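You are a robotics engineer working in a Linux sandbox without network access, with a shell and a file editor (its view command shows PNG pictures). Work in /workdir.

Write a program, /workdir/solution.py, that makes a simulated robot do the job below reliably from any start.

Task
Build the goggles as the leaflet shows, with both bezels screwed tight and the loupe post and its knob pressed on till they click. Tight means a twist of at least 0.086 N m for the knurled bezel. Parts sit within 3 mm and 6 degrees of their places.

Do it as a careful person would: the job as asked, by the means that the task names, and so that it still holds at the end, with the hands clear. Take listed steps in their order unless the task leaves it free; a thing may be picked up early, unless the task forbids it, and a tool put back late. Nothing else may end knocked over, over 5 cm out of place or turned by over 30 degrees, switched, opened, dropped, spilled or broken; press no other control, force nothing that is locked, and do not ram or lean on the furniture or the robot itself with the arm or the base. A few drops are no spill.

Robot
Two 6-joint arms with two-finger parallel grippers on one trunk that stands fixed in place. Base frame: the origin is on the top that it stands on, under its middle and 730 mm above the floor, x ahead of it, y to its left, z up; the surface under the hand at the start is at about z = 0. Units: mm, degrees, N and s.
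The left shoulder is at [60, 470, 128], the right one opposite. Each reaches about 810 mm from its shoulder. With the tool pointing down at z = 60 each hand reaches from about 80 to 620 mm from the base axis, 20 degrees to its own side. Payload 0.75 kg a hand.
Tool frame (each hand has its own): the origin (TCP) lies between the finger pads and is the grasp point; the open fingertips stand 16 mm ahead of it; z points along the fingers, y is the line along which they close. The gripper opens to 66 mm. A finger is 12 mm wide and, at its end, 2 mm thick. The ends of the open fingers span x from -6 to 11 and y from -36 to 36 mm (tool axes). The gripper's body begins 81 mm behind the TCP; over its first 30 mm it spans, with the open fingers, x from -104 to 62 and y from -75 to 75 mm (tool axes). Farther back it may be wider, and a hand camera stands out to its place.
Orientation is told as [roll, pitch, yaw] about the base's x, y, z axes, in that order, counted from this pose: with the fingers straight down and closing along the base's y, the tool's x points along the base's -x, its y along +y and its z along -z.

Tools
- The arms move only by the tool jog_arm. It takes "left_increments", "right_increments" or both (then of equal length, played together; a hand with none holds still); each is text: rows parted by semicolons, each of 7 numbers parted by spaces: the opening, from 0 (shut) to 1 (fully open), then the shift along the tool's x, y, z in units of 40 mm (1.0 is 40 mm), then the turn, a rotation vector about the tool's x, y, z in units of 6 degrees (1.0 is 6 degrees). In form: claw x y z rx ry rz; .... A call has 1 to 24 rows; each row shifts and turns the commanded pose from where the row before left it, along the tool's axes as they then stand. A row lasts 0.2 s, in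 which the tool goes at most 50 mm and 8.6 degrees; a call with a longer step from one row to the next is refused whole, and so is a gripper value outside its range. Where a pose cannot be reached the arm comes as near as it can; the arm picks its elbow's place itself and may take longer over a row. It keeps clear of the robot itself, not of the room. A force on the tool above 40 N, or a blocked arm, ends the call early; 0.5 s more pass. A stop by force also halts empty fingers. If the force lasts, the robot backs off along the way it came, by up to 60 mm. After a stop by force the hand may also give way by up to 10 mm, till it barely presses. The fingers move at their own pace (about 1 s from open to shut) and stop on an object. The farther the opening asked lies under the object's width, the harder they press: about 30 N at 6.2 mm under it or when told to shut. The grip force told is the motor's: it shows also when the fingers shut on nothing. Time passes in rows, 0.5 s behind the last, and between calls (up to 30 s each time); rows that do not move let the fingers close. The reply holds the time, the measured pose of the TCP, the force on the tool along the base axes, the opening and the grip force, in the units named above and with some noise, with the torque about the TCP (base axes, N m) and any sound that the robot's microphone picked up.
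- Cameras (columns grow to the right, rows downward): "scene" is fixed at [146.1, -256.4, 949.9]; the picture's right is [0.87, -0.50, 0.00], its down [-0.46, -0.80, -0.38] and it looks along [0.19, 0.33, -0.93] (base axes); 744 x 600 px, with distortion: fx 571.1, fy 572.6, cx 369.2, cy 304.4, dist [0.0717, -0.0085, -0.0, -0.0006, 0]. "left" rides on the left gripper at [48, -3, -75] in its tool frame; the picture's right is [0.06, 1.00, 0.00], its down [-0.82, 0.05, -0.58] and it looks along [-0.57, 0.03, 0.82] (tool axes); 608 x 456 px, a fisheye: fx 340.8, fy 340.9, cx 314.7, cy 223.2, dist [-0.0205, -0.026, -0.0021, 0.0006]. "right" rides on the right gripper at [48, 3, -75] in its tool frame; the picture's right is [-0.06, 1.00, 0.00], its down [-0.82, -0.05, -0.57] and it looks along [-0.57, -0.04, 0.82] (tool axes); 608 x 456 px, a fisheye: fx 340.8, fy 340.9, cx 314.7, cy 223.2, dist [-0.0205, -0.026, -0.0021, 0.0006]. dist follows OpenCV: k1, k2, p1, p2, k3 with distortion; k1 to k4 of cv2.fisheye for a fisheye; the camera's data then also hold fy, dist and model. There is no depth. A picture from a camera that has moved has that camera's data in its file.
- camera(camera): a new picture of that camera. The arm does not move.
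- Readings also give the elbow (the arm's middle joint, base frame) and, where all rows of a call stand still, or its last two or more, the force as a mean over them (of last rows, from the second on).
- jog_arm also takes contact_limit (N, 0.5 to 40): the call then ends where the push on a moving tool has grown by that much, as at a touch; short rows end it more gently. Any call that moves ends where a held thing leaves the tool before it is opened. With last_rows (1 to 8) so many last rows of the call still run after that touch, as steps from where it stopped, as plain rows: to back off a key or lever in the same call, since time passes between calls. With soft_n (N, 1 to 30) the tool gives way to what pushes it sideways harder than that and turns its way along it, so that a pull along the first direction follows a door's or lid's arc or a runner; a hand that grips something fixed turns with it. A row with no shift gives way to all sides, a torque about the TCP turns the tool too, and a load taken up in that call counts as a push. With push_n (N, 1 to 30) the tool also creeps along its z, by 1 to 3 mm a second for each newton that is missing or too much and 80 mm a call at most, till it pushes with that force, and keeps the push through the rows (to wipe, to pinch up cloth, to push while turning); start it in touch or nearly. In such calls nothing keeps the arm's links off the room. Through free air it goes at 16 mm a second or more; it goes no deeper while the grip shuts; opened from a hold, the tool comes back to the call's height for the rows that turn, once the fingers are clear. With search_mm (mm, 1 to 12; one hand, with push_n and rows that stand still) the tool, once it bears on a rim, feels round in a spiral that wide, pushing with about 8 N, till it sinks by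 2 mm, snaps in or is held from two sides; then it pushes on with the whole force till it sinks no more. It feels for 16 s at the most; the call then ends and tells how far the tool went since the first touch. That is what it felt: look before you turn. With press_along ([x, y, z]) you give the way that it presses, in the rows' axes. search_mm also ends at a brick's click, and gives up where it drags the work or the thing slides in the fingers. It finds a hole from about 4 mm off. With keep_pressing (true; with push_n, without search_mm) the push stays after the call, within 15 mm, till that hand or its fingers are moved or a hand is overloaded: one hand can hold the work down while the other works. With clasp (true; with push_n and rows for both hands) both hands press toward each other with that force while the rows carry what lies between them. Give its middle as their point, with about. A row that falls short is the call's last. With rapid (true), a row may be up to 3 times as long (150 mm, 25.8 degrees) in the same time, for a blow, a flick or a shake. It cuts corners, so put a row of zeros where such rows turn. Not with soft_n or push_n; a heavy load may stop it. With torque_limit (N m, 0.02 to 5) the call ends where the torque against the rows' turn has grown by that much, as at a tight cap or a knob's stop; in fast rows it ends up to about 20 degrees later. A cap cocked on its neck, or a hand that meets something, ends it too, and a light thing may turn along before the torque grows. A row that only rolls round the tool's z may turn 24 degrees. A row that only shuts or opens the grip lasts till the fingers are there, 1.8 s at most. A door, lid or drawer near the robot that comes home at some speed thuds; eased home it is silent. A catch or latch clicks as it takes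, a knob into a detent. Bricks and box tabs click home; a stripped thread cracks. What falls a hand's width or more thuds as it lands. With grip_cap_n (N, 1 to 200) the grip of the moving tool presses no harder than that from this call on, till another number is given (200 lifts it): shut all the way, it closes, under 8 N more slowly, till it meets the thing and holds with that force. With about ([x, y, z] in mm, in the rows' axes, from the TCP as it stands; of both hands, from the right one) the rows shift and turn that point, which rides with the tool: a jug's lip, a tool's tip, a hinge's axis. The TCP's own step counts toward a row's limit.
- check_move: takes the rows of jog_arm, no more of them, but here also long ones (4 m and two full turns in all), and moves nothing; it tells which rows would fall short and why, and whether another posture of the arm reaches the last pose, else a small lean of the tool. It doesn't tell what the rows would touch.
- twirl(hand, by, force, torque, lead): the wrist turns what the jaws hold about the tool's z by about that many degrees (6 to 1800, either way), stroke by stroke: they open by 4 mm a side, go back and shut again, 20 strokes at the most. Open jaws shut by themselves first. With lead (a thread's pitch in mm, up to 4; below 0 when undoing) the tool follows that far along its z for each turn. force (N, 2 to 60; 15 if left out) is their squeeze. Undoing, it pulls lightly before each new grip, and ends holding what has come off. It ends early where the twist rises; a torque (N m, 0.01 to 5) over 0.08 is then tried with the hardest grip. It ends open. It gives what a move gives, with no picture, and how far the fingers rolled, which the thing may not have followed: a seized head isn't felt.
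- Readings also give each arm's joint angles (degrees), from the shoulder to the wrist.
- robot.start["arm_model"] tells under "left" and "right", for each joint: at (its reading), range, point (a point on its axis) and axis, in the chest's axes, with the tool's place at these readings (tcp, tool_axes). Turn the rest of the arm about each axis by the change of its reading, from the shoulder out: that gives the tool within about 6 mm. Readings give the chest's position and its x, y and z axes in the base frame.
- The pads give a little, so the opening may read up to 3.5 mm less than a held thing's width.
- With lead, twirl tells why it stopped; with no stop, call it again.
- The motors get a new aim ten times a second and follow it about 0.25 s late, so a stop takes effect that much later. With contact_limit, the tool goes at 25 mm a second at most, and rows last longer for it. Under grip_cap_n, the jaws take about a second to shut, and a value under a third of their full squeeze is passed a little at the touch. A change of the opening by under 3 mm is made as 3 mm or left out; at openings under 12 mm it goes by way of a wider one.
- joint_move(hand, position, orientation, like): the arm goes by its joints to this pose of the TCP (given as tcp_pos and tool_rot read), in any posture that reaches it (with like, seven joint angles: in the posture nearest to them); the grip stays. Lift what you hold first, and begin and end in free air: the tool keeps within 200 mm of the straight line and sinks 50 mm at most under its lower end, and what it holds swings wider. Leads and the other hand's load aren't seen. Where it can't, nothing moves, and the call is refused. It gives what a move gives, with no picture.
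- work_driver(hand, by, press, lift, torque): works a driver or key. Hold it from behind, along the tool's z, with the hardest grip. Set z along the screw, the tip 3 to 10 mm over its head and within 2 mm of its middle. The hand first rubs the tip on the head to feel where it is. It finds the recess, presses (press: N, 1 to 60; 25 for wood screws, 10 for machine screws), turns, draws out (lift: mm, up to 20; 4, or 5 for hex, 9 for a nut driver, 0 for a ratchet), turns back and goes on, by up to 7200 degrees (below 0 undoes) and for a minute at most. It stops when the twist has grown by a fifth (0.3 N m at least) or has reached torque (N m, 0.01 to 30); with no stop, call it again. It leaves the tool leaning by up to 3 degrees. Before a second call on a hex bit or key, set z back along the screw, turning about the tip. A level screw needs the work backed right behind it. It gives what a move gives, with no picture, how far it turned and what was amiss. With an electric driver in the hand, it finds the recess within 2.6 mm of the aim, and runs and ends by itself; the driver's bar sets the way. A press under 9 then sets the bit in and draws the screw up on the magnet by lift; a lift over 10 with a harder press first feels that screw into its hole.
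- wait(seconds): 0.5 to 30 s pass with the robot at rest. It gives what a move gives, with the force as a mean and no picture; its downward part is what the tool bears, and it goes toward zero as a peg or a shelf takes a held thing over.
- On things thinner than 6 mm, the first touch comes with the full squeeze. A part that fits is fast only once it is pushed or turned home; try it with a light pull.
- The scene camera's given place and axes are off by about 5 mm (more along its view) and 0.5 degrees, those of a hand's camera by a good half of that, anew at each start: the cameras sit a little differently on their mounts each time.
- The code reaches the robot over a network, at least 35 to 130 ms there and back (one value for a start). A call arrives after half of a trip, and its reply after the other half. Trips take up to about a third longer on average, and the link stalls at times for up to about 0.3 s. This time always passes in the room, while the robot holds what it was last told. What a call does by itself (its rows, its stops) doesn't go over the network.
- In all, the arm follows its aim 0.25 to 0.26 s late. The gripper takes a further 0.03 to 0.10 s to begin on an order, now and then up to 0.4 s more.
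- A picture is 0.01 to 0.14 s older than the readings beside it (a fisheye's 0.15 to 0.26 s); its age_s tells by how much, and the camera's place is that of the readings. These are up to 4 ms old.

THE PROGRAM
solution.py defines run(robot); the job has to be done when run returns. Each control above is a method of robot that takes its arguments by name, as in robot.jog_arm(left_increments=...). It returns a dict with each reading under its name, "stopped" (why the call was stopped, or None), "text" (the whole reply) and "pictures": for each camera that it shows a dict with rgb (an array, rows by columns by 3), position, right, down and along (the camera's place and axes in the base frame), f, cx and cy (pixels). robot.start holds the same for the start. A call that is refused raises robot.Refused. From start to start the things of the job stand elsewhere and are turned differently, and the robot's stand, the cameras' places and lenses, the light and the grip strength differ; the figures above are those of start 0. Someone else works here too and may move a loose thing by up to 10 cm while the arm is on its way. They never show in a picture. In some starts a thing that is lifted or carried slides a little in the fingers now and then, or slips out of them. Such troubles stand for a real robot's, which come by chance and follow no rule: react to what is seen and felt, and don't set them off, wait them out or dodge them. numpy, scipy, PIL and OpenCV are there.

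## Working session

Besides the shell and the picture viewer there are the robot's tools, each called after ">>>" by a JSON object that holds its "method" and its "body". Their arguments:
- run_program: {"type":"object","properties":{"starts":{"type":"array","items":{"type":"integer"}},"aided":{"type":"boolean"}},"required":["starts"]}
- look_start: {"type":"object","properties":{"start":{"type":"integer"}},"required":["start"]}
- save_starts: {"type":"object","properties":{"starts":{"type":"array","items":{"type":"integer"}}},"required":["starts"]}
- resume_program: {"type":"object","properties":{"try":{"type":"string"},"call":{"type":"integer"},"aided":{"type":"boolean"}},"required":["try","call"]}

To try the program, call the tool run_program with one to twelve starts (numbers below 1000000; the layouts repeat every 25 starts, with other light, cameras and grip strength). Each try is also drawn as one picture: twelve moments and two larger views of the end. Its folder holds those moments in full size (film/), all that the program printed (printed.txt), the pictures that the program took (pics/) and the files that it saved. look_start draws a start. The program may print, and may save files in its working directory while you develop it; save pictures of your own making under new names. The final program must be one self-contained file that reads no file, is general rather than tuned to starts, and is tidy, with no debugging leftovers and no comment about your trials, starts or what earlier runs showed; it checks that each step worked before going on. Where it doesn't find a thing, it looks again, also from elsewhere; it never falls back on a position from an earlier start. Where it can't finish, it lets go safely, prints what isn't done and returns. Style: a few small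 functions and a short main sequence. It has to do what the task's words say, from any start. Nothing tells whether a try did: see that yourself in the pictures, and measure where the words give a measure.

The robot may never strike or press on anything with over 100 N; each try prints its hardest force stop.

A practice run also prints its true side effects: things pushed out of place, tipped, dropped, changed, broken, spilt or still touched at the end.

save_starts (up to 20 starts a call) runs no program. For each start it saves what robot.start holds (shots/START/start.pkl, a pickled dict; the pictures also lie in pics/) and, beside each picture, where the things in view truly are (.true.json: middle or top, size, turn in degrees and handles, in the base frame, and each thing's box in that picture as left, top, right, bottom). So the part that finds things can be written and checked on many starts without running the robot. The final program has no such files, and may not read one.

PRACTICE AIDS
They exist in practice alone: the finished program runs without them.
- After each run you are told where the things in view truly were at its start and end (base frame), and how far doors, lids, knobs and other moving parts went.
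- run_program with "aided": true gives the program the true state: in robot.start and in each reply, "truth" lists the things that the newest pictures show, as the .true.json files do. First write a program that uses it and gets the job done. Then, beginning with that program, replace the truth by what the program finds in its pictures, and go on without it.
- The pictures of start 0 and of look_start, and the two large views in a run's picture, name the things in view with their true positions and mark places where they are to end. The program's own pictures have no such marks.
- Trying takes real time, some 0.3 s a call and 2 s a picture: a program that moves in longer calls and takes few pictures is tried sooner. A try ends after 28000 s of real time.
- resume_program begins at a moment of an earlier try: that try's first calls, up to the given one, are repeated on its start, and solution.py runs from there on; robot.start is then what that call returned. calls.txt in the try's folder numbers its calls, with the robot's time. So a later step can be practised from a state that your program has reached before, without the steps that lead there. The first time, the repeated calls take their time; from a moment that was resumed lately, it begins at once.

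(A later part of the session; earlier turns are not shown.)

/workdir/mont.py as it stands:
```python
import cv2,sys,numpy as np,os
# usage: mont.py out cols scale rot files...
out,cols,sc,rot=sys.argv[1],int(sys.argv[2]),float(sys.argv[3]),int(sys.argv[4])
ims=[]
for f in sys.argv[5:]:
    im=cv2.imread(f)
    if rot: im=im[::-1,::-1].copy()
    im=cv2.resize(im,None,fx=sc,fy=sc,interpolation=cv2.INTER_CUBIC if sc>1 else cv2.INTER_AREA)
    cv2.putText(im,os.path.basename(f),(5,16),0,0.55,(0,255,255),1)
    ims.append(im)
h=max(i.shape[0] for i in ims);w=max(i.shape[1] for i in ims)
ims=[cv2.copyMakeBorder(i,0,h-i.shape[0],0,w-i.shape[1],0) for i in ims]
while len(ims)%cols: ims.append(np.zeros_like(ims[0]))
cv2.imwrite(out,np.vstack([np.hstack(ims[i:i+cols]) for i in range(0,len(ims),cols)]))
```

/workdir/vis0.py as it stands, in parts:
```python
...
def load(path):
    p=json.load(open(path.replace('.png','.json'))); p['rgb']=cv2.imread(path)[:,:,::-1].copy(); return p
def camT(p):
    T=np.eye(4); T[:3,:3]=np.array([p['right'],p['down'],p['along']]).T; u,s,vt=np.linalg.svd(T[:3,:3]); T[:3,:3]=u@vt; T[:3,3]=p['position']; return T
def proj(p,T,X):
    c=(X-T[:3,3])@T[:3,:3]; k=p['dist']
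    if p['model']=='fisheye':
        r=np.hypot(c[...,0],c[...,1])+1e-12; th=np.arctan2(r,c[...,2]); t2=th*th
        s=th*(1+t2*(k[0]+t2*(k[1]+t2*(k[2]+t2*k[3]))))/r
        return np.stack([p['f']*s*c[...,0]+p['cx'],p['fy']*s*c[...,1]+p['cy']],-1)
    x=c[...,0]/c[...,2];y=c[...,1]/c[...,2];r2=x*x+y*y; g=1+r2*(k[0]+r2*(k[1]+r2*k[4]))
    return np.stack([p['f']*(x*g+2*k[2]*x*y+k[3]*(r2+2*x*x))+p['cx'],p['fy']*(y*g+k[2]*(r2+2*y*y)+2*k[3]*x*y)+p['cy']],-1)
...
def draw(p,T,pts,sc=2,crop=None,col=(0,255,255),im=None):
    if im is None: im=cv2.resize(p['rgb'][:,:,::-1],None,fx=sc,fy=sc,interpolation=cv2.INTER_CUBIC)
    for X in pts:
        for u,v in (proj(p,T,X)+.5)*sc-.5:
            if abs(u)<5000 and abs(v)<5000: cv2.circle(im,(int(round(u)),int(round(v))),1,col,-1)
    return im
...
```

View /tmp/m.png

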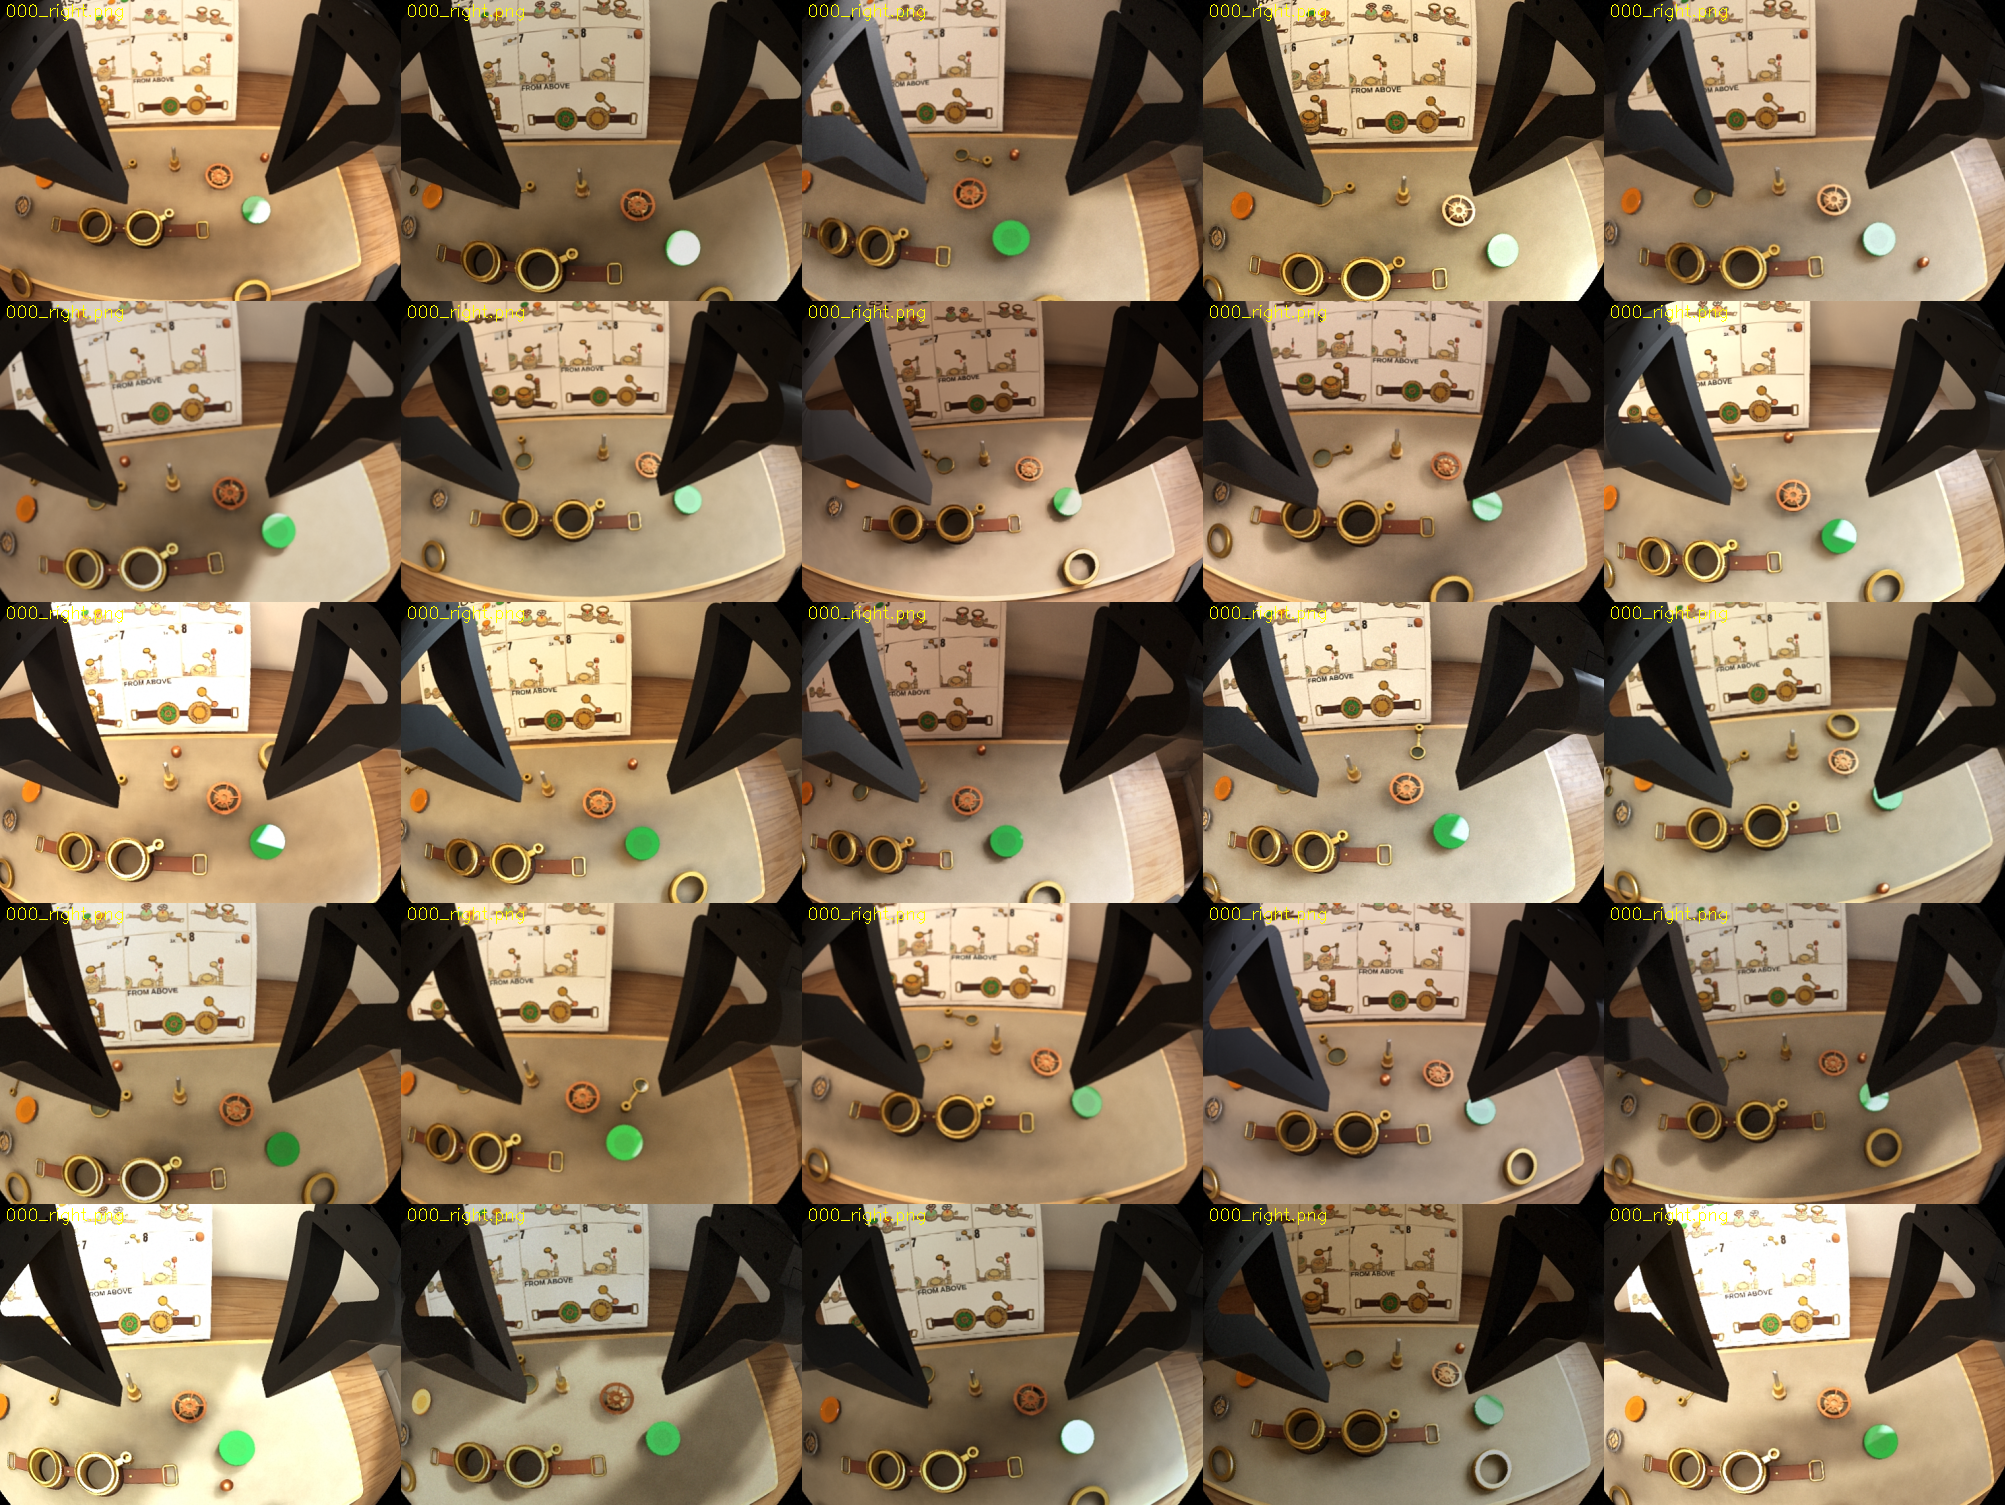

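```bash
cd /workdir; cat > solution.py <<'E'
import numpy as np, cv2, os, sys, pickle, time
def run(robot):
    rng=np.random.default_rng(1)
    out=[]
    def jm(h,p,o):
        try:
            robot.joint_move(hand=h,position=[float(v) for v in p],orientation=[float(v) for v in o]); return True
        except robot.Refused as e:
            print('refused',h,p,o,e)
    def snap(h,g=None):
        r=robot.wait(seconds=0.5)
        pic=robot.camera(camera=h)['pictures'][h]
        out.append(dict(h=h,r={k:v for k,v in r.items() if k not in('pictures','truth')},pic=pic))
    for h,s in (('right',-1),('left',1)):
        o='left' if h=='right' else 'right'
        jm(o,[280,-s*380,250],[0,0,0])
        V=[(330,50+s*40,130,0,0,0),(330,50+s*40,220,0,0,0),(330,50+s*40,130,0,0,0),(330,50+s*40,95,0,0,0),(330,50+s*40,130,0,0,0),
           (330,50+s*80,150,0,0,0),(330,50+s*40,130,0,0,0),(330,50+s*10,130,0,0,0),(330,50+s*40,130,0,0,0),
           (330,50+s*40,130,0,0,40),(330,50+s*40,130,0,0,80),(330,50+s*40,130,0,0,-40),(330,50+s*40,130,0,0,-80),
           (330,50+s*40,130,-s*20,0,0),(330,50+s*40,130,s*12,0,0),(330,50+s*60,130,0,15,0),(330,50+s*40,130,0,-15,0),
           (380,50+s*120,200,0,0,0),(380,50+s*190,200,0,0,0),(380,50+s*190,130,0,0,0),(330,50+s*220,150,0,0,0),(280,50+s*200,220,0,0,0),(420,50+s*120,140,0,0,0),
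           (380,50+s*250,150,0,0,-s*60),(280,50+s*100,200,0,0,0)]
        for v in V:
            if jm(h,v[:3],v[3:]): snap(h)
    pickle.dump(dict(start={k:v for k,v in robot.start.items() if k!='pictures'},views=out),open('views.pkl','wb'))
E
```

```text
(no output)
```

>>> {"method": "run_program", "body": {"starts": [2,11,15], "aided": true}}

```text
start 2: the program ran to its end; ended at 113 s after 146 calls; force stops 0; side effects: none; picture: runs/007_start2/film.png
truly, at the start (base frame, mm): goggle frame middle [325.0, 50.0, 27.0], turned -90.0 degrees; green lens middle [350.0, -165.0, 21.0], turned -90.0 degrees; orange lens middle [415.0, 220.0, 21.0], turned -90.0 degrees; copper cog fret middle [415.0, -110.0, 21.0], turned -90.0 degrees; silver cross fret middle [350.0, 265.0, 21.0], turned -90.0 degrees; large loupe middle [455.0, 37.0, 15.0], turned -4.0 degrees; small loupe middle [479.0, -111.0, 15.0], turned -110.0 degrees; knurled bezel middle [275.0, 225.0, 15.0], turned -90.0 degrees; knurled bezel middle [241.0, -208.0, 15.0], turned -128.0 degrees; loupe post middle [440.0, -35.0, 40.0], turned -90.0 degrees; copper knob middle [485.0, -177.0, 17.0], turned -17.0 degrees; beige project board middle [370.0, 50.0, 10.0], turned -90.0 degrees; goggles leaflet middle [640.0, 50.0, 133.0], turned -90.0 degrees
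truly, at the end (base frame, mm): goggle frame middle [325.0, 50.0, 27.0], turned -90.0 degrees; green lens middle [350.0, -165.0, 21.0], turned -90.0 degrees; orange lens middle [415.0, 220.0, 21.0], turned -90.0 degrees; copper cog fret middle [415.0, -110.0, 21.0], turned -90.0 degrees; silver cross fret middle [350.0, 265.0, 21.0], turned -90.0 degrees; large loupe middle [455.0, 37.0, 15.0], turned -4.0 degrees; small loupe middle [479.0, -111.0, 15.0], turned -110.0 degrees; knurled bezel middle [275.0, 225.0, 15.0], turned -90.0 degrees; knurled bezel middle [241.0, -208.0, 15.0], turned -128.0 degrees; loupe post middle [440.0, -35.0, 40.0], turned -90.0 degrees; beige project board middle [370.0, 50.0, 10.0], turned -90.0 degrees; goggles leaflet middle [640.0, 50.0, 133.0], turned -90.0 degrees
refused right (330, 10, 220) (0, 0, 0) it found no way there; nothing moved
refused right (330, 40, 130) (0, 0, 0) it found no way there; nothing moved
refused right (330, 10, 130) (-12, 0, 0) it found no way there; nothing moved

start 11: the program ran to its end; ended at 119 s after 146 calls; force stops 0; side effects: none; picture: runs/007_start11/film.png
truly, at the start (base frame, mm): goggle frame middle [325.0, 50.0, 27.0], turned -90.0 degrees; green lens middle [350.0, -165.0, 21.0], turned -90.0 degrees; orange lens middle [415.0, 220.0, 21.0], turned -90.0 degrees; copper cog fret middle [415.0, -110.0, 21.0], turned -90.0 degrees; silver cross fret middle [350.0, 265.0, 21.0], turned -90.0 degrees; large loupe middle [467.0, 26.0, 15.0], turned -102.0 degrees; small loupe middle [492.0, 270.0, 15.0], turned 112.0 degrees; knurled bezel middle [231.0, 268.0, 15.0], turned -137.0 degrees; knurled bezel middle [270.0, -225.0, 15.0], turned -7.0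 degrees; loupe post middle [440.0, -35.0, 40.0], turned -90.0 degrees; copper knob middle [481.0, -169.0, 17.0], turned 155.0 degrees; beige project board middle [370.0, 50.0, 10.0], turned -90.0 degrees; goggles leaflet middle [646.0, 34.0, 133.0], turned -90.0 degrees
truly, at the end (base frame, mm): goggle frame middle [325.0, 50.0, 27.0], turned -90.0 degrees; green lens middle [350.0, -165.0, 21.0], turned -90.0 degrees; orange lens middle [415.0, 220.0, 21.0], turned -90.0 degrees; copper cog fret middle [415.0, -110.0, 21.0], turned -90.0 degrees; silver cross fret middle [350.0, 265.0, 21.0], turned -90.0 degrees; large loupe middle [467.0, 26.0, 15.0], turned -102.0 degrees; small loupe middle [492.0, 270.0, 15.0], turned 112.0 degrees; knurled bezel middle [231.0, 268.0, 15.0], turned -137.0 degrees; knurled bezel middle [270.0, -225.0, 15.0], turned -7.0 degrees; loupe post middle [440.0, -35.0, 40.0], turned -90.0 degrees; copper knob middle [481.0, -169.0, 17.0], turned 155.0 degrees; beige project board middle [370.0, 50.0, 10.0], turned -90.0 degrees; goggles leaflet middle [646.0, 34.0, 133.0], turned -90.0 degrees
refused right (330, 10, 220) (0, 0, 0) it found no way there; nothing moved
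refused right (330, 40, 130) (0, 0, 0) it found no way there; nothing moved
refused right (330, 10, 130) (-12, 0, 0) it found no way there; nothing moved

start 15: the program ran to its end; ended at 115 s after 146 calls; force stops 0; side effects: none; picture: runs/007_start15/film.png
truly, at the start (base frame, mm): goggle frame middle [325.0, 50.0, 27.0], turned -90.0 degrees; green lens middle [350.0, -165.0, 21.0], turned -90.0 degrees; orange lens middle [415.0, 220.0, 21.0], turned -90.0 degrees; copper cog fret middle [415.0, -110.0, 21.0], turned -90.0 degrees; silver cross fret middle [350.0, 265.0, 21.0], turned -90.0 degrees; large loupe middle [436.0, 65.0, 15.0], turned -70.0 degrees; small loupe middle [472.0, 271.0, 15.0], turned 179.0 degrees; knurled bezel middle [275.0, 225.0, 15.0], turned -90.0 degrees; knurled bezel middle [274.0, -215.0, 15.0], turned 69.0 degrees; loupe post middle [440.0, -35.0, 40.0], turned -90.0 degrees; copper knob middle [498.0, 61.0, 17.0], turned 161.0 degrees; beige project board middle [370.0, 50.0, 10.0], turned -90.0 degrees; goggles leaflet middle [643.0, 44.0, 133.0], turned -90.0 degrees
truly, at the end (base frame, mm): goggle frame middle [325.0, 50.0, 27.0], turned -90.0 degrees; green lens middle [350.0, -165.0, 21.0], turned -90.0 degrees; orange lens middle [415.0, 220.0, 21.0], turned -90.0 degrees; copper cog fret middle [415.0, -110.0, 21.0], turned -90.0 degrees; silver cross fret middle [350.0, 265.0, 21.0], turned -90.0 degrees; large loupe middle [436.0, 65.0, 15.0], turned -70.0 degrees; small loupe middle [472.0, 271.0, 15.0], turned 179.0 degrees; knurled bezel middle [275.0, 225.0, 15.0], turned -90.0 degrees; knurled bezel middle [274.0, -215.0, 15.0], turned 69.0 degrees; copper knob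 middle [498.0, 61.0, 17.0], turned 161.0 degrees; beige project board middle [370.0, 50.0, 10.0], turned -90.0 degrees; goggles leaflet middle [643.0, 44.0, 133.0], turned -90.0 degrees
refused right (330, 10, 220) (0, 0, 0) it found no way there; nothing moved
refused right (330, 40, 130) (0, 0, 0) it found no way there; nothing moved
refused right (330, 10, 130) (-12, 0, 0) it found no way there; nothing moved
```

```bash
cd /workdir; python3 - <<'E'
import cv2,numpy as np
def c(f,x0,y0,x1,y1,s): 
    im=cv2.imread(f)[::-1,::-1]; im=(255*(im/255.)**0.7).astype(np.uint8); return cv2.resize(im[y0:y1,x0:x1],None,fx=s,fy=s,interpolation=cv2.INTER_CUBIC)
a=c('runs/004_start2/pics/028_left.png',150,220,600,456,4)
b=c('runs/003_start2/pics/016_right.png',30,220,480,430,4)
cv2.imwrite('/tmp/m.png',np.vstack([a,b]))
E
P=runs/004_start2/pics; python3 mont.py /tmp/m2.png 2 1.5 1 $P/052_right.png $P/055_right.png $P/059_right.png $P/035_left.png
```

```text
(no output)
```

View /tmp/m.png

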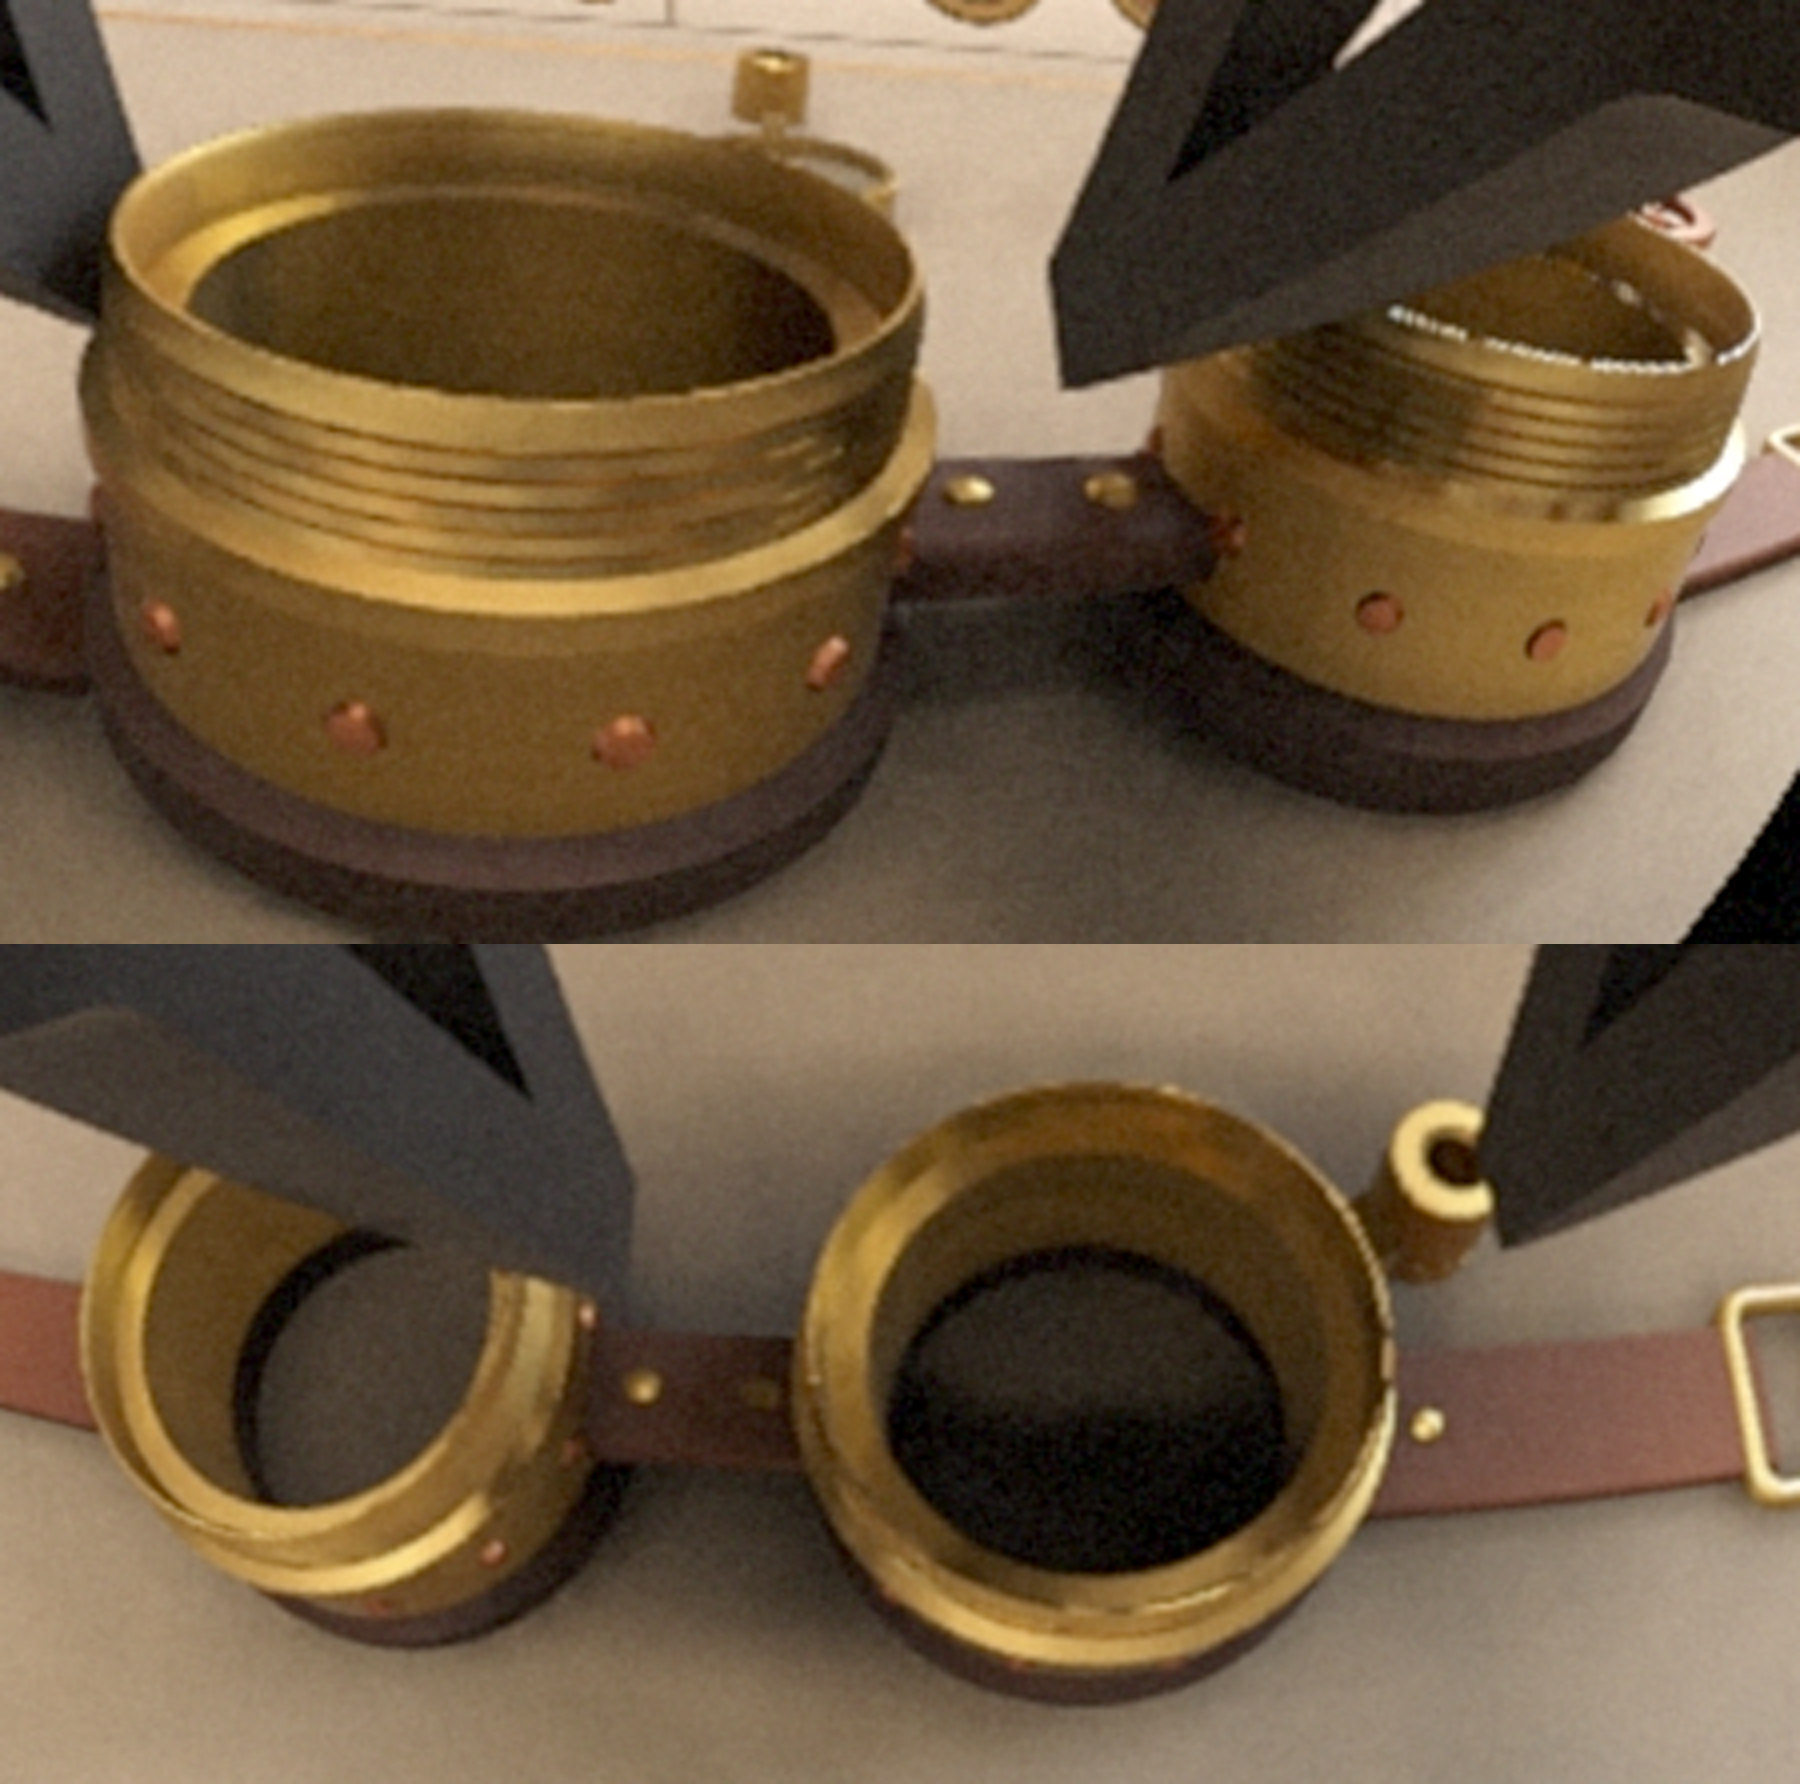

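View /tmp/m2.png

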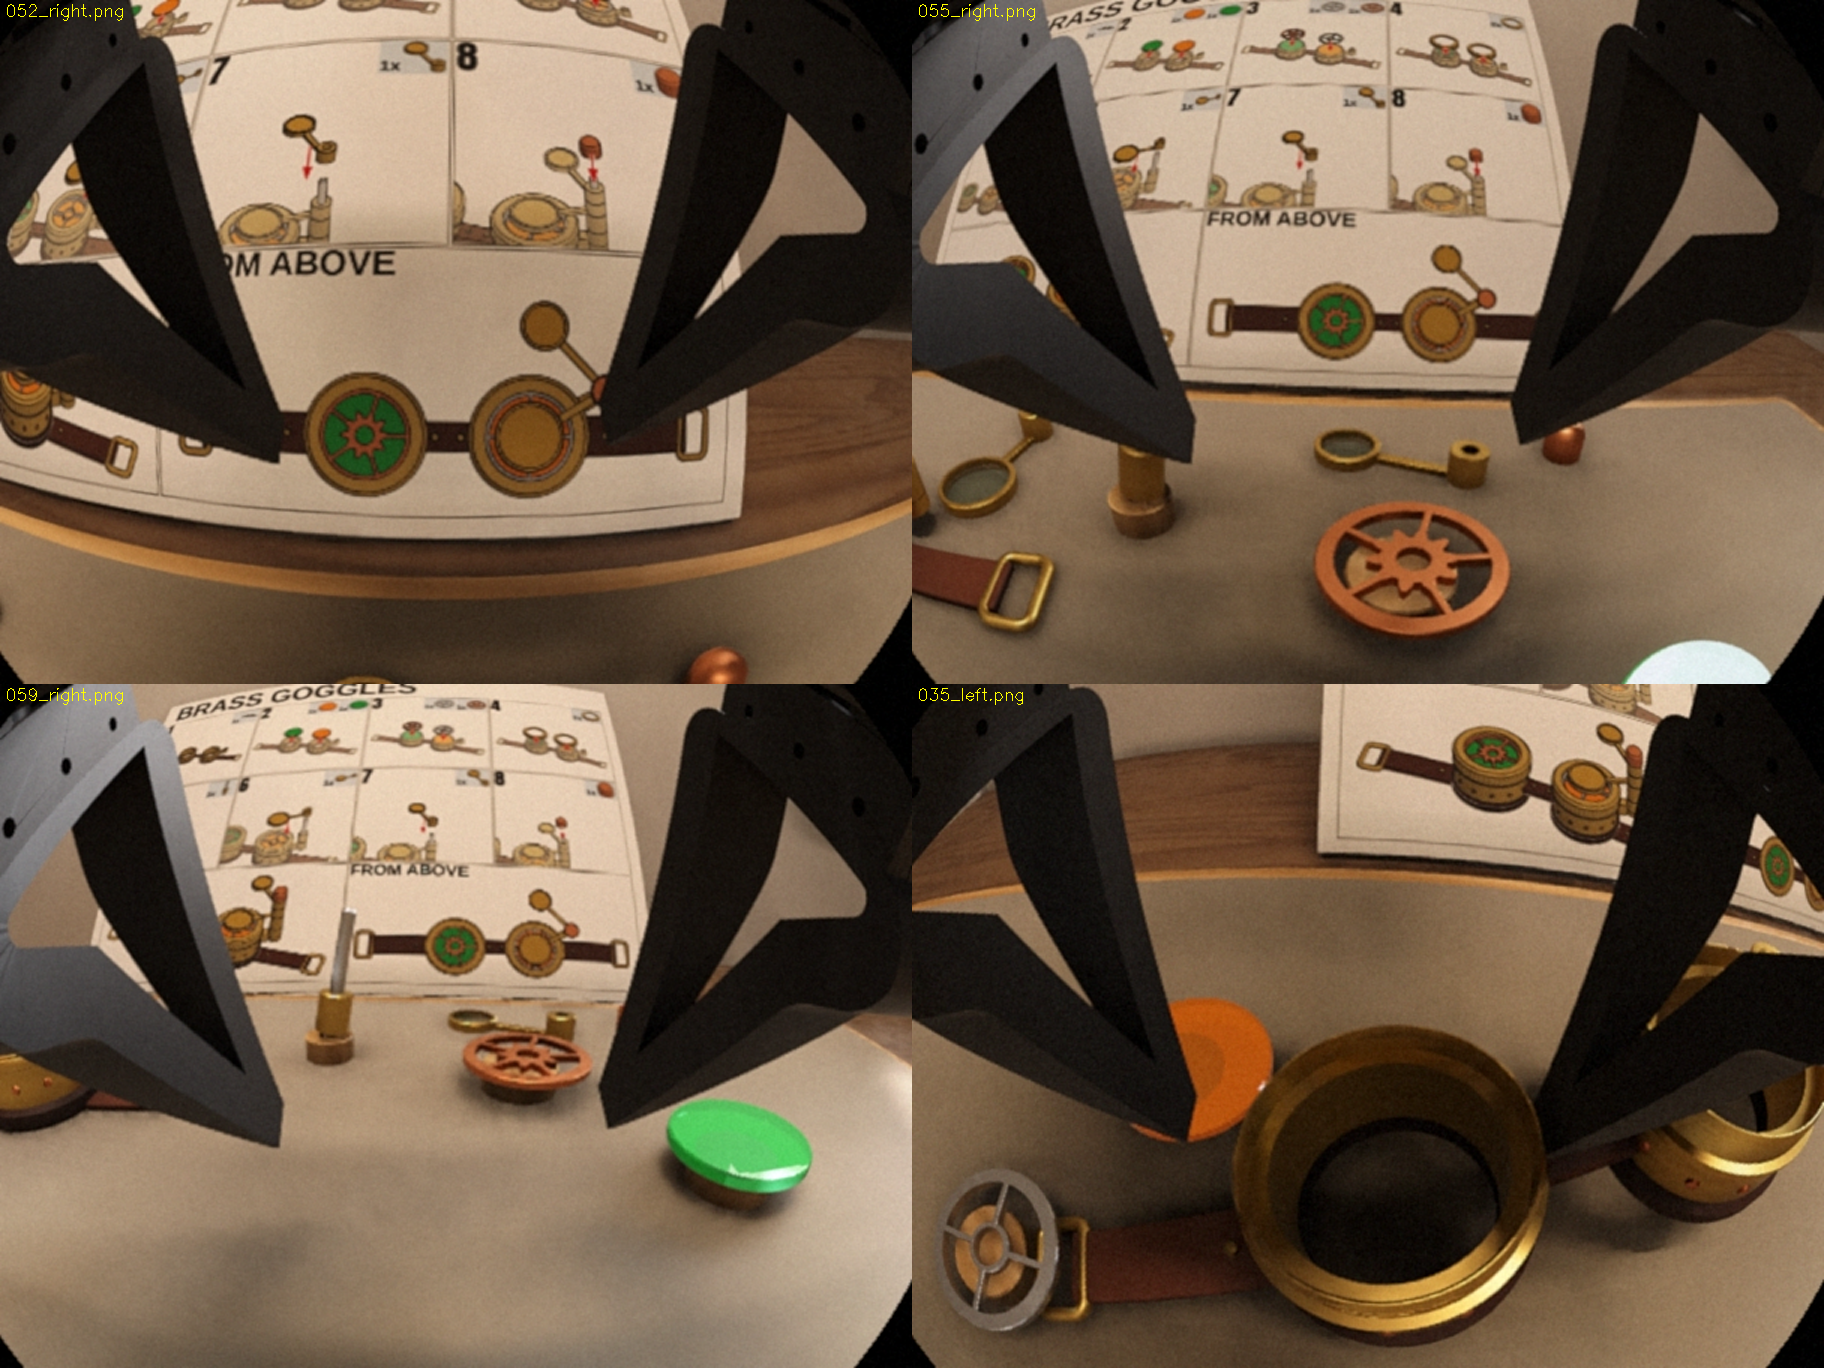

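```bash
cd /workdir; cat > vis1.py <<'E'
from vis0 import *
import pickle
def feat(p):
    if 'g' not in p:
        f=np.log(cv2.GaussianBlur(p['rgb'].astype(np.float32),(0,0),0.9)+25)
        p['g']=np.dstack([cv2.Sobel(f,cv2.CV_32F,1,0,ksize=1)/2,cv2.Sobel(f,cv2.CV_32F,0,1,ksize=1)/2])
    return p['g']
def hidden(P,eye,tubes,m=0.12):
    d=eye-P; hid=np.zeros(len(P),bool)
    dz=np.where(np.abs(d[:,2])<1e-6,1e-6,d[:,2]); a=d[:,0]**2+d[:,1]**2+1e-9
    for x,y,ri,ro,z0,z1 in tubes:
        ta=(z0+m-P[:,2])/dz; tb=(z1-m-P[:,2])/dz
        lo=np.maximum(np.minimum(ta,tb),0); hi=np.minimum(np.maximum(ta,tb),1)
        q=P[:,:2]-(x,y); tm=np.clip(-(q*d[:,:2]).sum(1)/a,lo,hi)
        rho=lambda t:np.hypot(*(q+t[:,None]*d[:,:2]).T)
        hid|=(lo<hi)&(rho(tm)<ro-m)&(np.maximum(rho(lo),rho(hi))>ri+m)
    return hid
def profile(p,uv,n,half):
    s=np.arange(-half-1,half+1.1,0.5); q=(uv[:,None]+s[None,:,None]*n[:,None]).astype(np.float32)
    g=feat(p); gx=cv2.remap(g[...,:3],q[...,0],q[...,1],cv2.INTER_CUBIC); gy=cv2.remap(g[...,3:],q[...,0],q[...,1],cv2.INTER_CUBIC)
    a=np.linalg.norm(gx*n[:,None,:1]+gy*n[:,None,1:],axis=-1); b=np.linalg.norm(gy*n[:,None,:1]-gx*n[:,None,1:],axis=-1)
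    l,c,r=a[:,:-2],a[:,1:-1],a[:,2:]
    pk=(c>l)&(c>=r)&(c>1.5*b[:,1:-1])
    off=s[1:-1]+0.25*(l-r)/np.minimum(l-2*c+r,-1e-9)*pk
    return off,pk*c*c/(c*c+0.04**2)
def match(p,T,P,D,sig):
    uv=proj(p,T,P); t=proj(p,T,P+0.1*D)-uv; t/=np.linalg.norm(t,axis=1,keepdims=True)+1e-12; n=np.stack([-t[:,1],t[:,0]],1)
    off,w=profile(p,uv,n,max(3,int(2.5*sig)))
    w=w*np.exp(-off**2/(2*sig*sig)); k=w.argmax(1); i=np.arange(len(P))
    return uv,n,off[i,k],w[i,k]
def se3(x):
    T=np.eye(4); T[:3,:3]=Rot.from_rotvec(np.radians(x[3:6])).as_matrix(); T[:3,3]=x[:3]; return T
def fingermask(p):
    if 'm' not in p:
        m=np.ones((456,608),np.uint8)
        for poly in ([(0,0),(140,0),(205,250),(205,330),(0,270)],[(608,0),(430,0),(380,250),(385,320),(608,250)]):
            cv2.fillPoly(m,[np.array([(607-x,455-y) for x,y in poly])],0)
        m[:4]=0;m[-4:]=0;m[:,:4]=0;m[:,-4:]=0
        yy,xx=np.mgrid[:456,:608]; m[np.hypot(xx-p['cx'],yy-p['cy'])>335]=0
        p['m']=m
    return p['m']
def inview(p,T,P):
    uv=np.rint(proj(p,T,P)).astype(int); ok=(uv[:,0]>=0)&(uv[:,0]<608)&(uv[:,1]>=0)&(uv[:,1]<456)&(((P-T[:3,3])@T[:3,2])>0)
    ok[ok]=fingermask(p)[uv[ok,1],uv[ok,0]]>0; return ok
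def ring(x,y,r,z,n=None):
    n=n or 96; a=np.arange(n)*2*np.pi/n; c,s=np.cos(a),np.sin(a)
    return np.stack([x+r*c,y+r*s,z+0*a],1),np.stack([-s,c,0*a],1)
def seg(a,b,n):
    a,b=np.array(a,float),np.array(b,float); t=(np.arange(n)+.5)/n
    return a+t[:,None]*(b-a),np.tile((b-a)/np.linalg.norm(b-a),(n,1))
E
cat > fitkit.py <<'E'
from vis1 import *
import sys
G=dict(c=36.,rim_r=25.5,led_r=21.,led_z=40.,sh_r=27.5,sh_z=34.,pad_r=29.,pad_z=13.,bot_r=21.,bot_z=9.,lug_x=20.,lug_y=-71.,lug_z=36.,lug_r=7.,lug_h=3.5,
 lens_r=24.,lens_z=23.,fret_r=24.,fret_i=20.,fret_z=22.,bez_r=29.5,bez_i=21.,board_z=9.,bx0=205.,bx1=535.,bin=6.)
def kit(G,bez):
    g=type('o',(),G); C={}; tubes=[]
    for s,nm in((1,'L'),(-1,'R')):
        y=50+s*g.c
        C['rim'+nm]=ring(325,y,g.rim_r,45); C['led'+nm]=ring(325,y,g.led_r,g.led_z); C['sh'+nm]=ring(325,y,g.sh_r,g.sh_z); C['pad'+nm]=ring(325,y,g.pad_r,9); C['bot'+nm]=ring(325,y,g.bot_r,g.bot_z)
        tubes+=[(325,y,g.rim_r-.8,g.rim_r-.1,g.led_z,45),(325,y,g.led_r,g.rim_r-.1,13,g.led_z),(325,y,g.led_r,g.sh_r,13,g.sh_z),(325,y,g.bot_r,g.pad_r,9,g.pad_z)]
    C['lug']=ring(325+g.lug_x,50+g.lug_y,g.lug_r,g.lug_z,30);C['lugh']=ring(325+g.lug_x,50+g.lug_y,g.lug_h,g.lug_z,20)
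    for nm,(x,y) in dict(g=(350,-165),o=(415,220)).items():
        C['lens'+nm]=ring(x,y,g.lens_r,g.lens_z);C['lensb'+nm]=ring(x,y,g.lens_r,19); tubes.append((x,y,0-1,g.lens_r,19,g.lens_z))
    for nm,(x,y) in dict(c=(415,-110),s=(350,265)).items():
        C['fret'+nm]=ring(x,y,g.fret_r,g.fret_z);C['fretb'+nm]=ring(x,y,g.fret_r,19);C['freti'+nm]=ring(x,y,g.fret_i,g.fret_z); tubes.append((x,y,g.fret_i,g.fret_r,19,g.fret_z))
    C['b1']=seg((g.bx1,-370,9),(g.bx1,470,9),150); C['b1i']=seg((g.bx1-g.bin,-370,9),(g.bx1-g.bin,470,9),150)
    C['b0i']=seg((g.bx0+g.bin,-370,9),(g.bx0+g.bin,470,9),150)
    return C,tubes
def flat(C): return np.vstack([c[0] for c in C.values()]),np.vstack([c[1] for c in C.values()]),np.concatenate([[k]*len(c[0]) for k,c in C.items()])
def coarse(p,T0,P,D,tubes):
    # rotation search about the camera
    g=feat(p); a=(g[...,:3]**2-g[...,3:]**2).sum(-1); b=2*(g[...,:3]*g[...,3:]).sum(-1); m=np.hypot(a,b); w=1/(m+0.05**2)
    A=cv2.GaussianBlur(a*w,(0,0),1.5)*fingermask(p);B=cv2.GaussianBlur(b*w,(0,0),1.5)*fingermask(p)
    v=~hidden(P,T0[:3,3],tubes); P=P[v][::2];D=D[v][::2]; best=(-1,None)
    uv=proj(p,T0,P); t=proj(p,T0,P+.1*D)-uv; an=2*np.arctan2(t[:,1],t[:,0]); ca,sa=-np.cos(an),-np.sin(an)
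    rng=np.random.default_rng(0); X=np.zeros(6); sd=np.array([4,4,4,3,3,3.])
    def sc(X):
        out=[]
        for x in X:
            uv=np.rint(proj(p,T0@se3(x),P)).astype(int); u=uv[:,0].clip(0,607);v=uv[:,1].clip(0,455)
            out.append((A[v,u]*ca+B[v,u]*sa).sum())
        return np.array(out)
    X=rng.normal(size=(2500,6))*sd; s=sc(X)
    for k in range(7):
        i=np.argsort(-s)[:25]; sd=sd*0.6; X2=np.repeat(X[i],14,0)+rng.normal(size=(350,6))*sd*np.array([1,1,1,.5,.5,.5]); X=np.vstack([X[i],X2]); s=np.r_[s[i],sc(X2)]
    return T0@se3(X[s.argmax()])
def refine(p,T,P,D,tubes,sigs=(3,2,2,1.5,1.5,1,1,1)):
    for sig in sigs:
        v=~hidden(P,T[:3,3],tubes)&inview(p,T,P); uv,n,off,w=match(p,T,P[v],D[v],sig)
        J=np.stack([((proj(p,T@se3(np.eye(6)[k]*.01),P[v])-uv)*n).sum(1)/.01 for k in range(6)],1)
        T=T@se3(np.linalg.solve(J.T@(J*w[:,None])+1e-3*np.eye(6),J.T@(w*off)))
    return T,w.mean()
if __name__=='__main__':
    C,tubes=kit(G,None);P,D,N=flat(C); res={}
    for d in ['runs/007_start2','runs/007_start11','runs/007_start15']:
        V=pickle.load(open(d+'/views.pkl','rb'))['views']
        for i,v in enumerate(V):
            p=v['pic'];T0=camT(p);T=coarse(p,T0,P,D,tubes);T,q=refine(p,T,P,D,tubes); res[d,i]=T
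            E=T[:3,:3]@T0[:3,:3].T
            if d.endswith('t2'): print(i,v['h'],v['r'][v['h']+'_tcp_pos'],np.round(T[:3,3]-T0[:3,3],1),np.round(np.degrees(Rot.from_matrix(E).as_rotvec()),2),round(q,2))
    pickle.dump(res,open('poses0.pkl','wb'))
E
time python3 fitkit.py
```

```text
0 right [328.7, 7.7, 121.6] [ 0.5  8.1 -3.6] [-2.57 -1.02  1.83] 0.48
1 right [329.0, 7.7, 121.8] [ 0.8  9.1 -3.9] [-2.8  -0.92  1.8 ] 0.48
2 right [329.4, 8.4, 86.1] [0.4 5.  0.9] [-1.33 -0.59  2.18] 0.55
3 right [329.1, 8.3, 121.2] [-0.8  9.  -4.5] [-2.77 -1.41  1.71] 0.48
4 right [330.1, -30.1, 130.4] [ 1.   9.  -1.5] [-2.73 -0.79  1.95] 0.54
5 right [328.9, 7.9, 121.5] [1.7 5.1 1.4] [-1.36 -0.28  2.05] 0.56
6 right [329.1, 7.9, 121.5] [-0.8  8.6 -4.2] [-2.61 -1.34  1.78] 0.48
7 right [329.4, 8.7, 122.0] [2.7 5.8 5.5] [-1.5   0.17  1.98] 0.56
8 right [329.4, 8.6, 121.9] [ 1.6 -4.2  4.1] [-0.48 -0.71  2.79] 0.53
9 right [328.8, 9.4, 118.6] [-3.   2.9  4.4] [-0.35 -1.32  2.04] 0.55
10 right [328.7, 8.9, 122.6] [-2.2  4.   3.4] [-0.7  -1.1   2.19] 0.61
11 right [328.5, 8.8, 108.8] [0.4 4.3 0.6] [-1.43 -0.99  2.59] 0.52
12 right [328.6, -11.1, 121.8] [ 0.2  6.3 -2.9] [-1.71 -0.62  2.12] 0.55
13 right [328.8, 9.3, 108.2] [-1.4  9.6 -6.5] [-3.57 -2.12  1.87] 0.46
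14 right [381.7, -70.8, 178.5] [-3.9  1.1 -2.1] [-1.36 -1.82  2.35] 0.55
15 right [380.6, -138.9, 184.1] [ 2.8 -1.8  2.7] [-0.78 -0.27  2.43] 0.63
16 right [379.2, -141.0, 123.4] [ 0.5 -0.6  1.3] [-1.03 -0.67  2.75] 0.63
17 right [330.5, -171.4, 138.5] [3.  4.1 5. ] [-2.4   0.23  2.73] 0.62
18 right [280.4, -149.9, 205.5] [ 3.1 11.8  3.7] [-3.36 -0.45  2.21] 0.65
19 right [418.3, -70.7, 132.1] [ 7.  -3.2  3.8] [0.17 1.61 3.04] 0.57
20 right [379.9, -200.5, 137.6] [-2.2  1.5 -1.6] [-1.35 -1.89  3.07] 0.58
21 right [280.2, -52.0, 193.8] [ 3.1 -0.8  7.3] [-0.2  -0.12  2.35] 0.56
22 left [327.3, 93.8, 123.3] [-1.8 -3.9 -8. ] [-0.78 -4.5   1.88] 0.5
23 left [330.4, 90.6, 207.1] [  2.7 -11.6  -6.7] [ 0.18 -3.87  3.1 ] 0.58
24 left [329.6, 90.6, 127.1] [-1.5 -4.1 -7.5] [-0.81 -4.4   1.88] 0.52
25 left [328.8, 90.9, 92.3] [-2.3 -8.9 -7.1] [ 1.27 -4.52  1.42] 0.48
26 left [328.0, 92.6, 110.6] [-2.1 -5.  -9.5] [-0.39 -4.86  1.93] 0.48
27 left [330.1, 128.6, 137.3] [ 2.6 -2.3 -4.5] [-0.34 -3.6   1.35] 0.55
28 left [327.9, 93.0, 123.5] [ 1.2 -4.1 -3.3] [-0.18 -3.5   1.47] 0.5
29 left [328.8, 62.8, 122.8] [-1.7 -5.1 -7.1] [-0.71 -4.3   2.14] 0.51
30 left [328.8, 90.6, 114.2] [-1.7 -1.5 -6.5] [-1.4  -4.26  1.8 ] 0.5
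31 left [328.5, 90.5, 115.0] [-5.2 -6.1 -2.1] [-0.61 -5.14  2.29] 0.47
32 left [328.4, 90.4, 115.4] [ -5.6 -10.8  -4.2] [ 1.15 -4.07  2.34] 0.54
33 left [328.9, 90.9, 116.1] [ -1.1 -17.   -3. ] [ 0.4  -3.66  2.36] 0.59
34 left [329.2, 91.3, 116.3] [ -4.3 -10.3  -2.4] [-0.16 -4.3   1.63] 0.57
35 left [328.3, 91.0, 115.7] [-1.2 -4.8 -4.4] [ 0.43 -2.54  1.88] 0.56
36 left [328.4, 92.1, 123.1] [ 0.7 -3.7 -5.8] [-0.65 -4.61  1.02] 0.49
37 left [329.7, 111.0, 115.3] [-1.8 -3.5 -9.4] [ 1.43 -3.93  2.28] 0.47
38 left [328.9, 90.7, 115.6] [-1.  -5.1 -0.7] [-1.93 -3.9   0.54] 0.51
39 left [379.7, 170.8, 183.3] [ 2.8 -4.6 -9.2] [ 0.39 -4.2   2.42] 0.59
40 left [380.6, 239.1, 189.1] [ 3.5 -7.4 -2.3] [ 1.54 -3.99  2.6 ] 0.73
41 left [378.5, 240.1, 128.0] [ 1.4 -7.7 -3.2] [ 1.53 -4.11  1.87] 0.69
42 left [331.3, 270.5, 142.3] [ 1.  -6.  -2.2] [ 1.32 -4.39  1.75] 0.67
43 left [279.9, 251.0, 209.3] [ 0.4 -9.2 -1.4] [ 1.12 -4.78  2.72] 0.62
44 left [416.2, 171.9, 133.1] [-2.7 -4.5 -7. ] [ 0.24 -5.12  1.5 ] 0.75
45 left [379.3, 299.8, 140.9] [  1.7 -11.6  -0.7] [ 2.5  -3.85  1.43] 0.61
46 left [279.6, 152.5, 193.6] [ 6.3 -3.5 -4.8] [-0.49 -3.66  1.69] 0.54
real	0m59.149s
user	0m58.385s
sys	0m0.790s
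```

```bash
cd /workdir; cat > t.py <<'E'
from fitkit import *
C,tubes=kit(G,None);P,D,N=flat(C);res=pickle.load(open('poses0.pkl','rb'))
V=pickle.load(open('runs/007_start2/views.pkl','rb'))['views']
ims=[]
for i in (2,15,25,44):
    p=V[i]['pic'];T=res['runs/007_start2',i];v=~hidden(P,T[:3,3],tubes)&inview(p,T,P)
    ims.append(draw(p,T,[P[v]],1.6)[::-1,::-1])
cv2.imwrite('/tmp/m.png',np.vstack([np.hstack(ims[:2]),np.hstack(ims[2:])]))
E
python3 t.py
```

```text
(no output)
```

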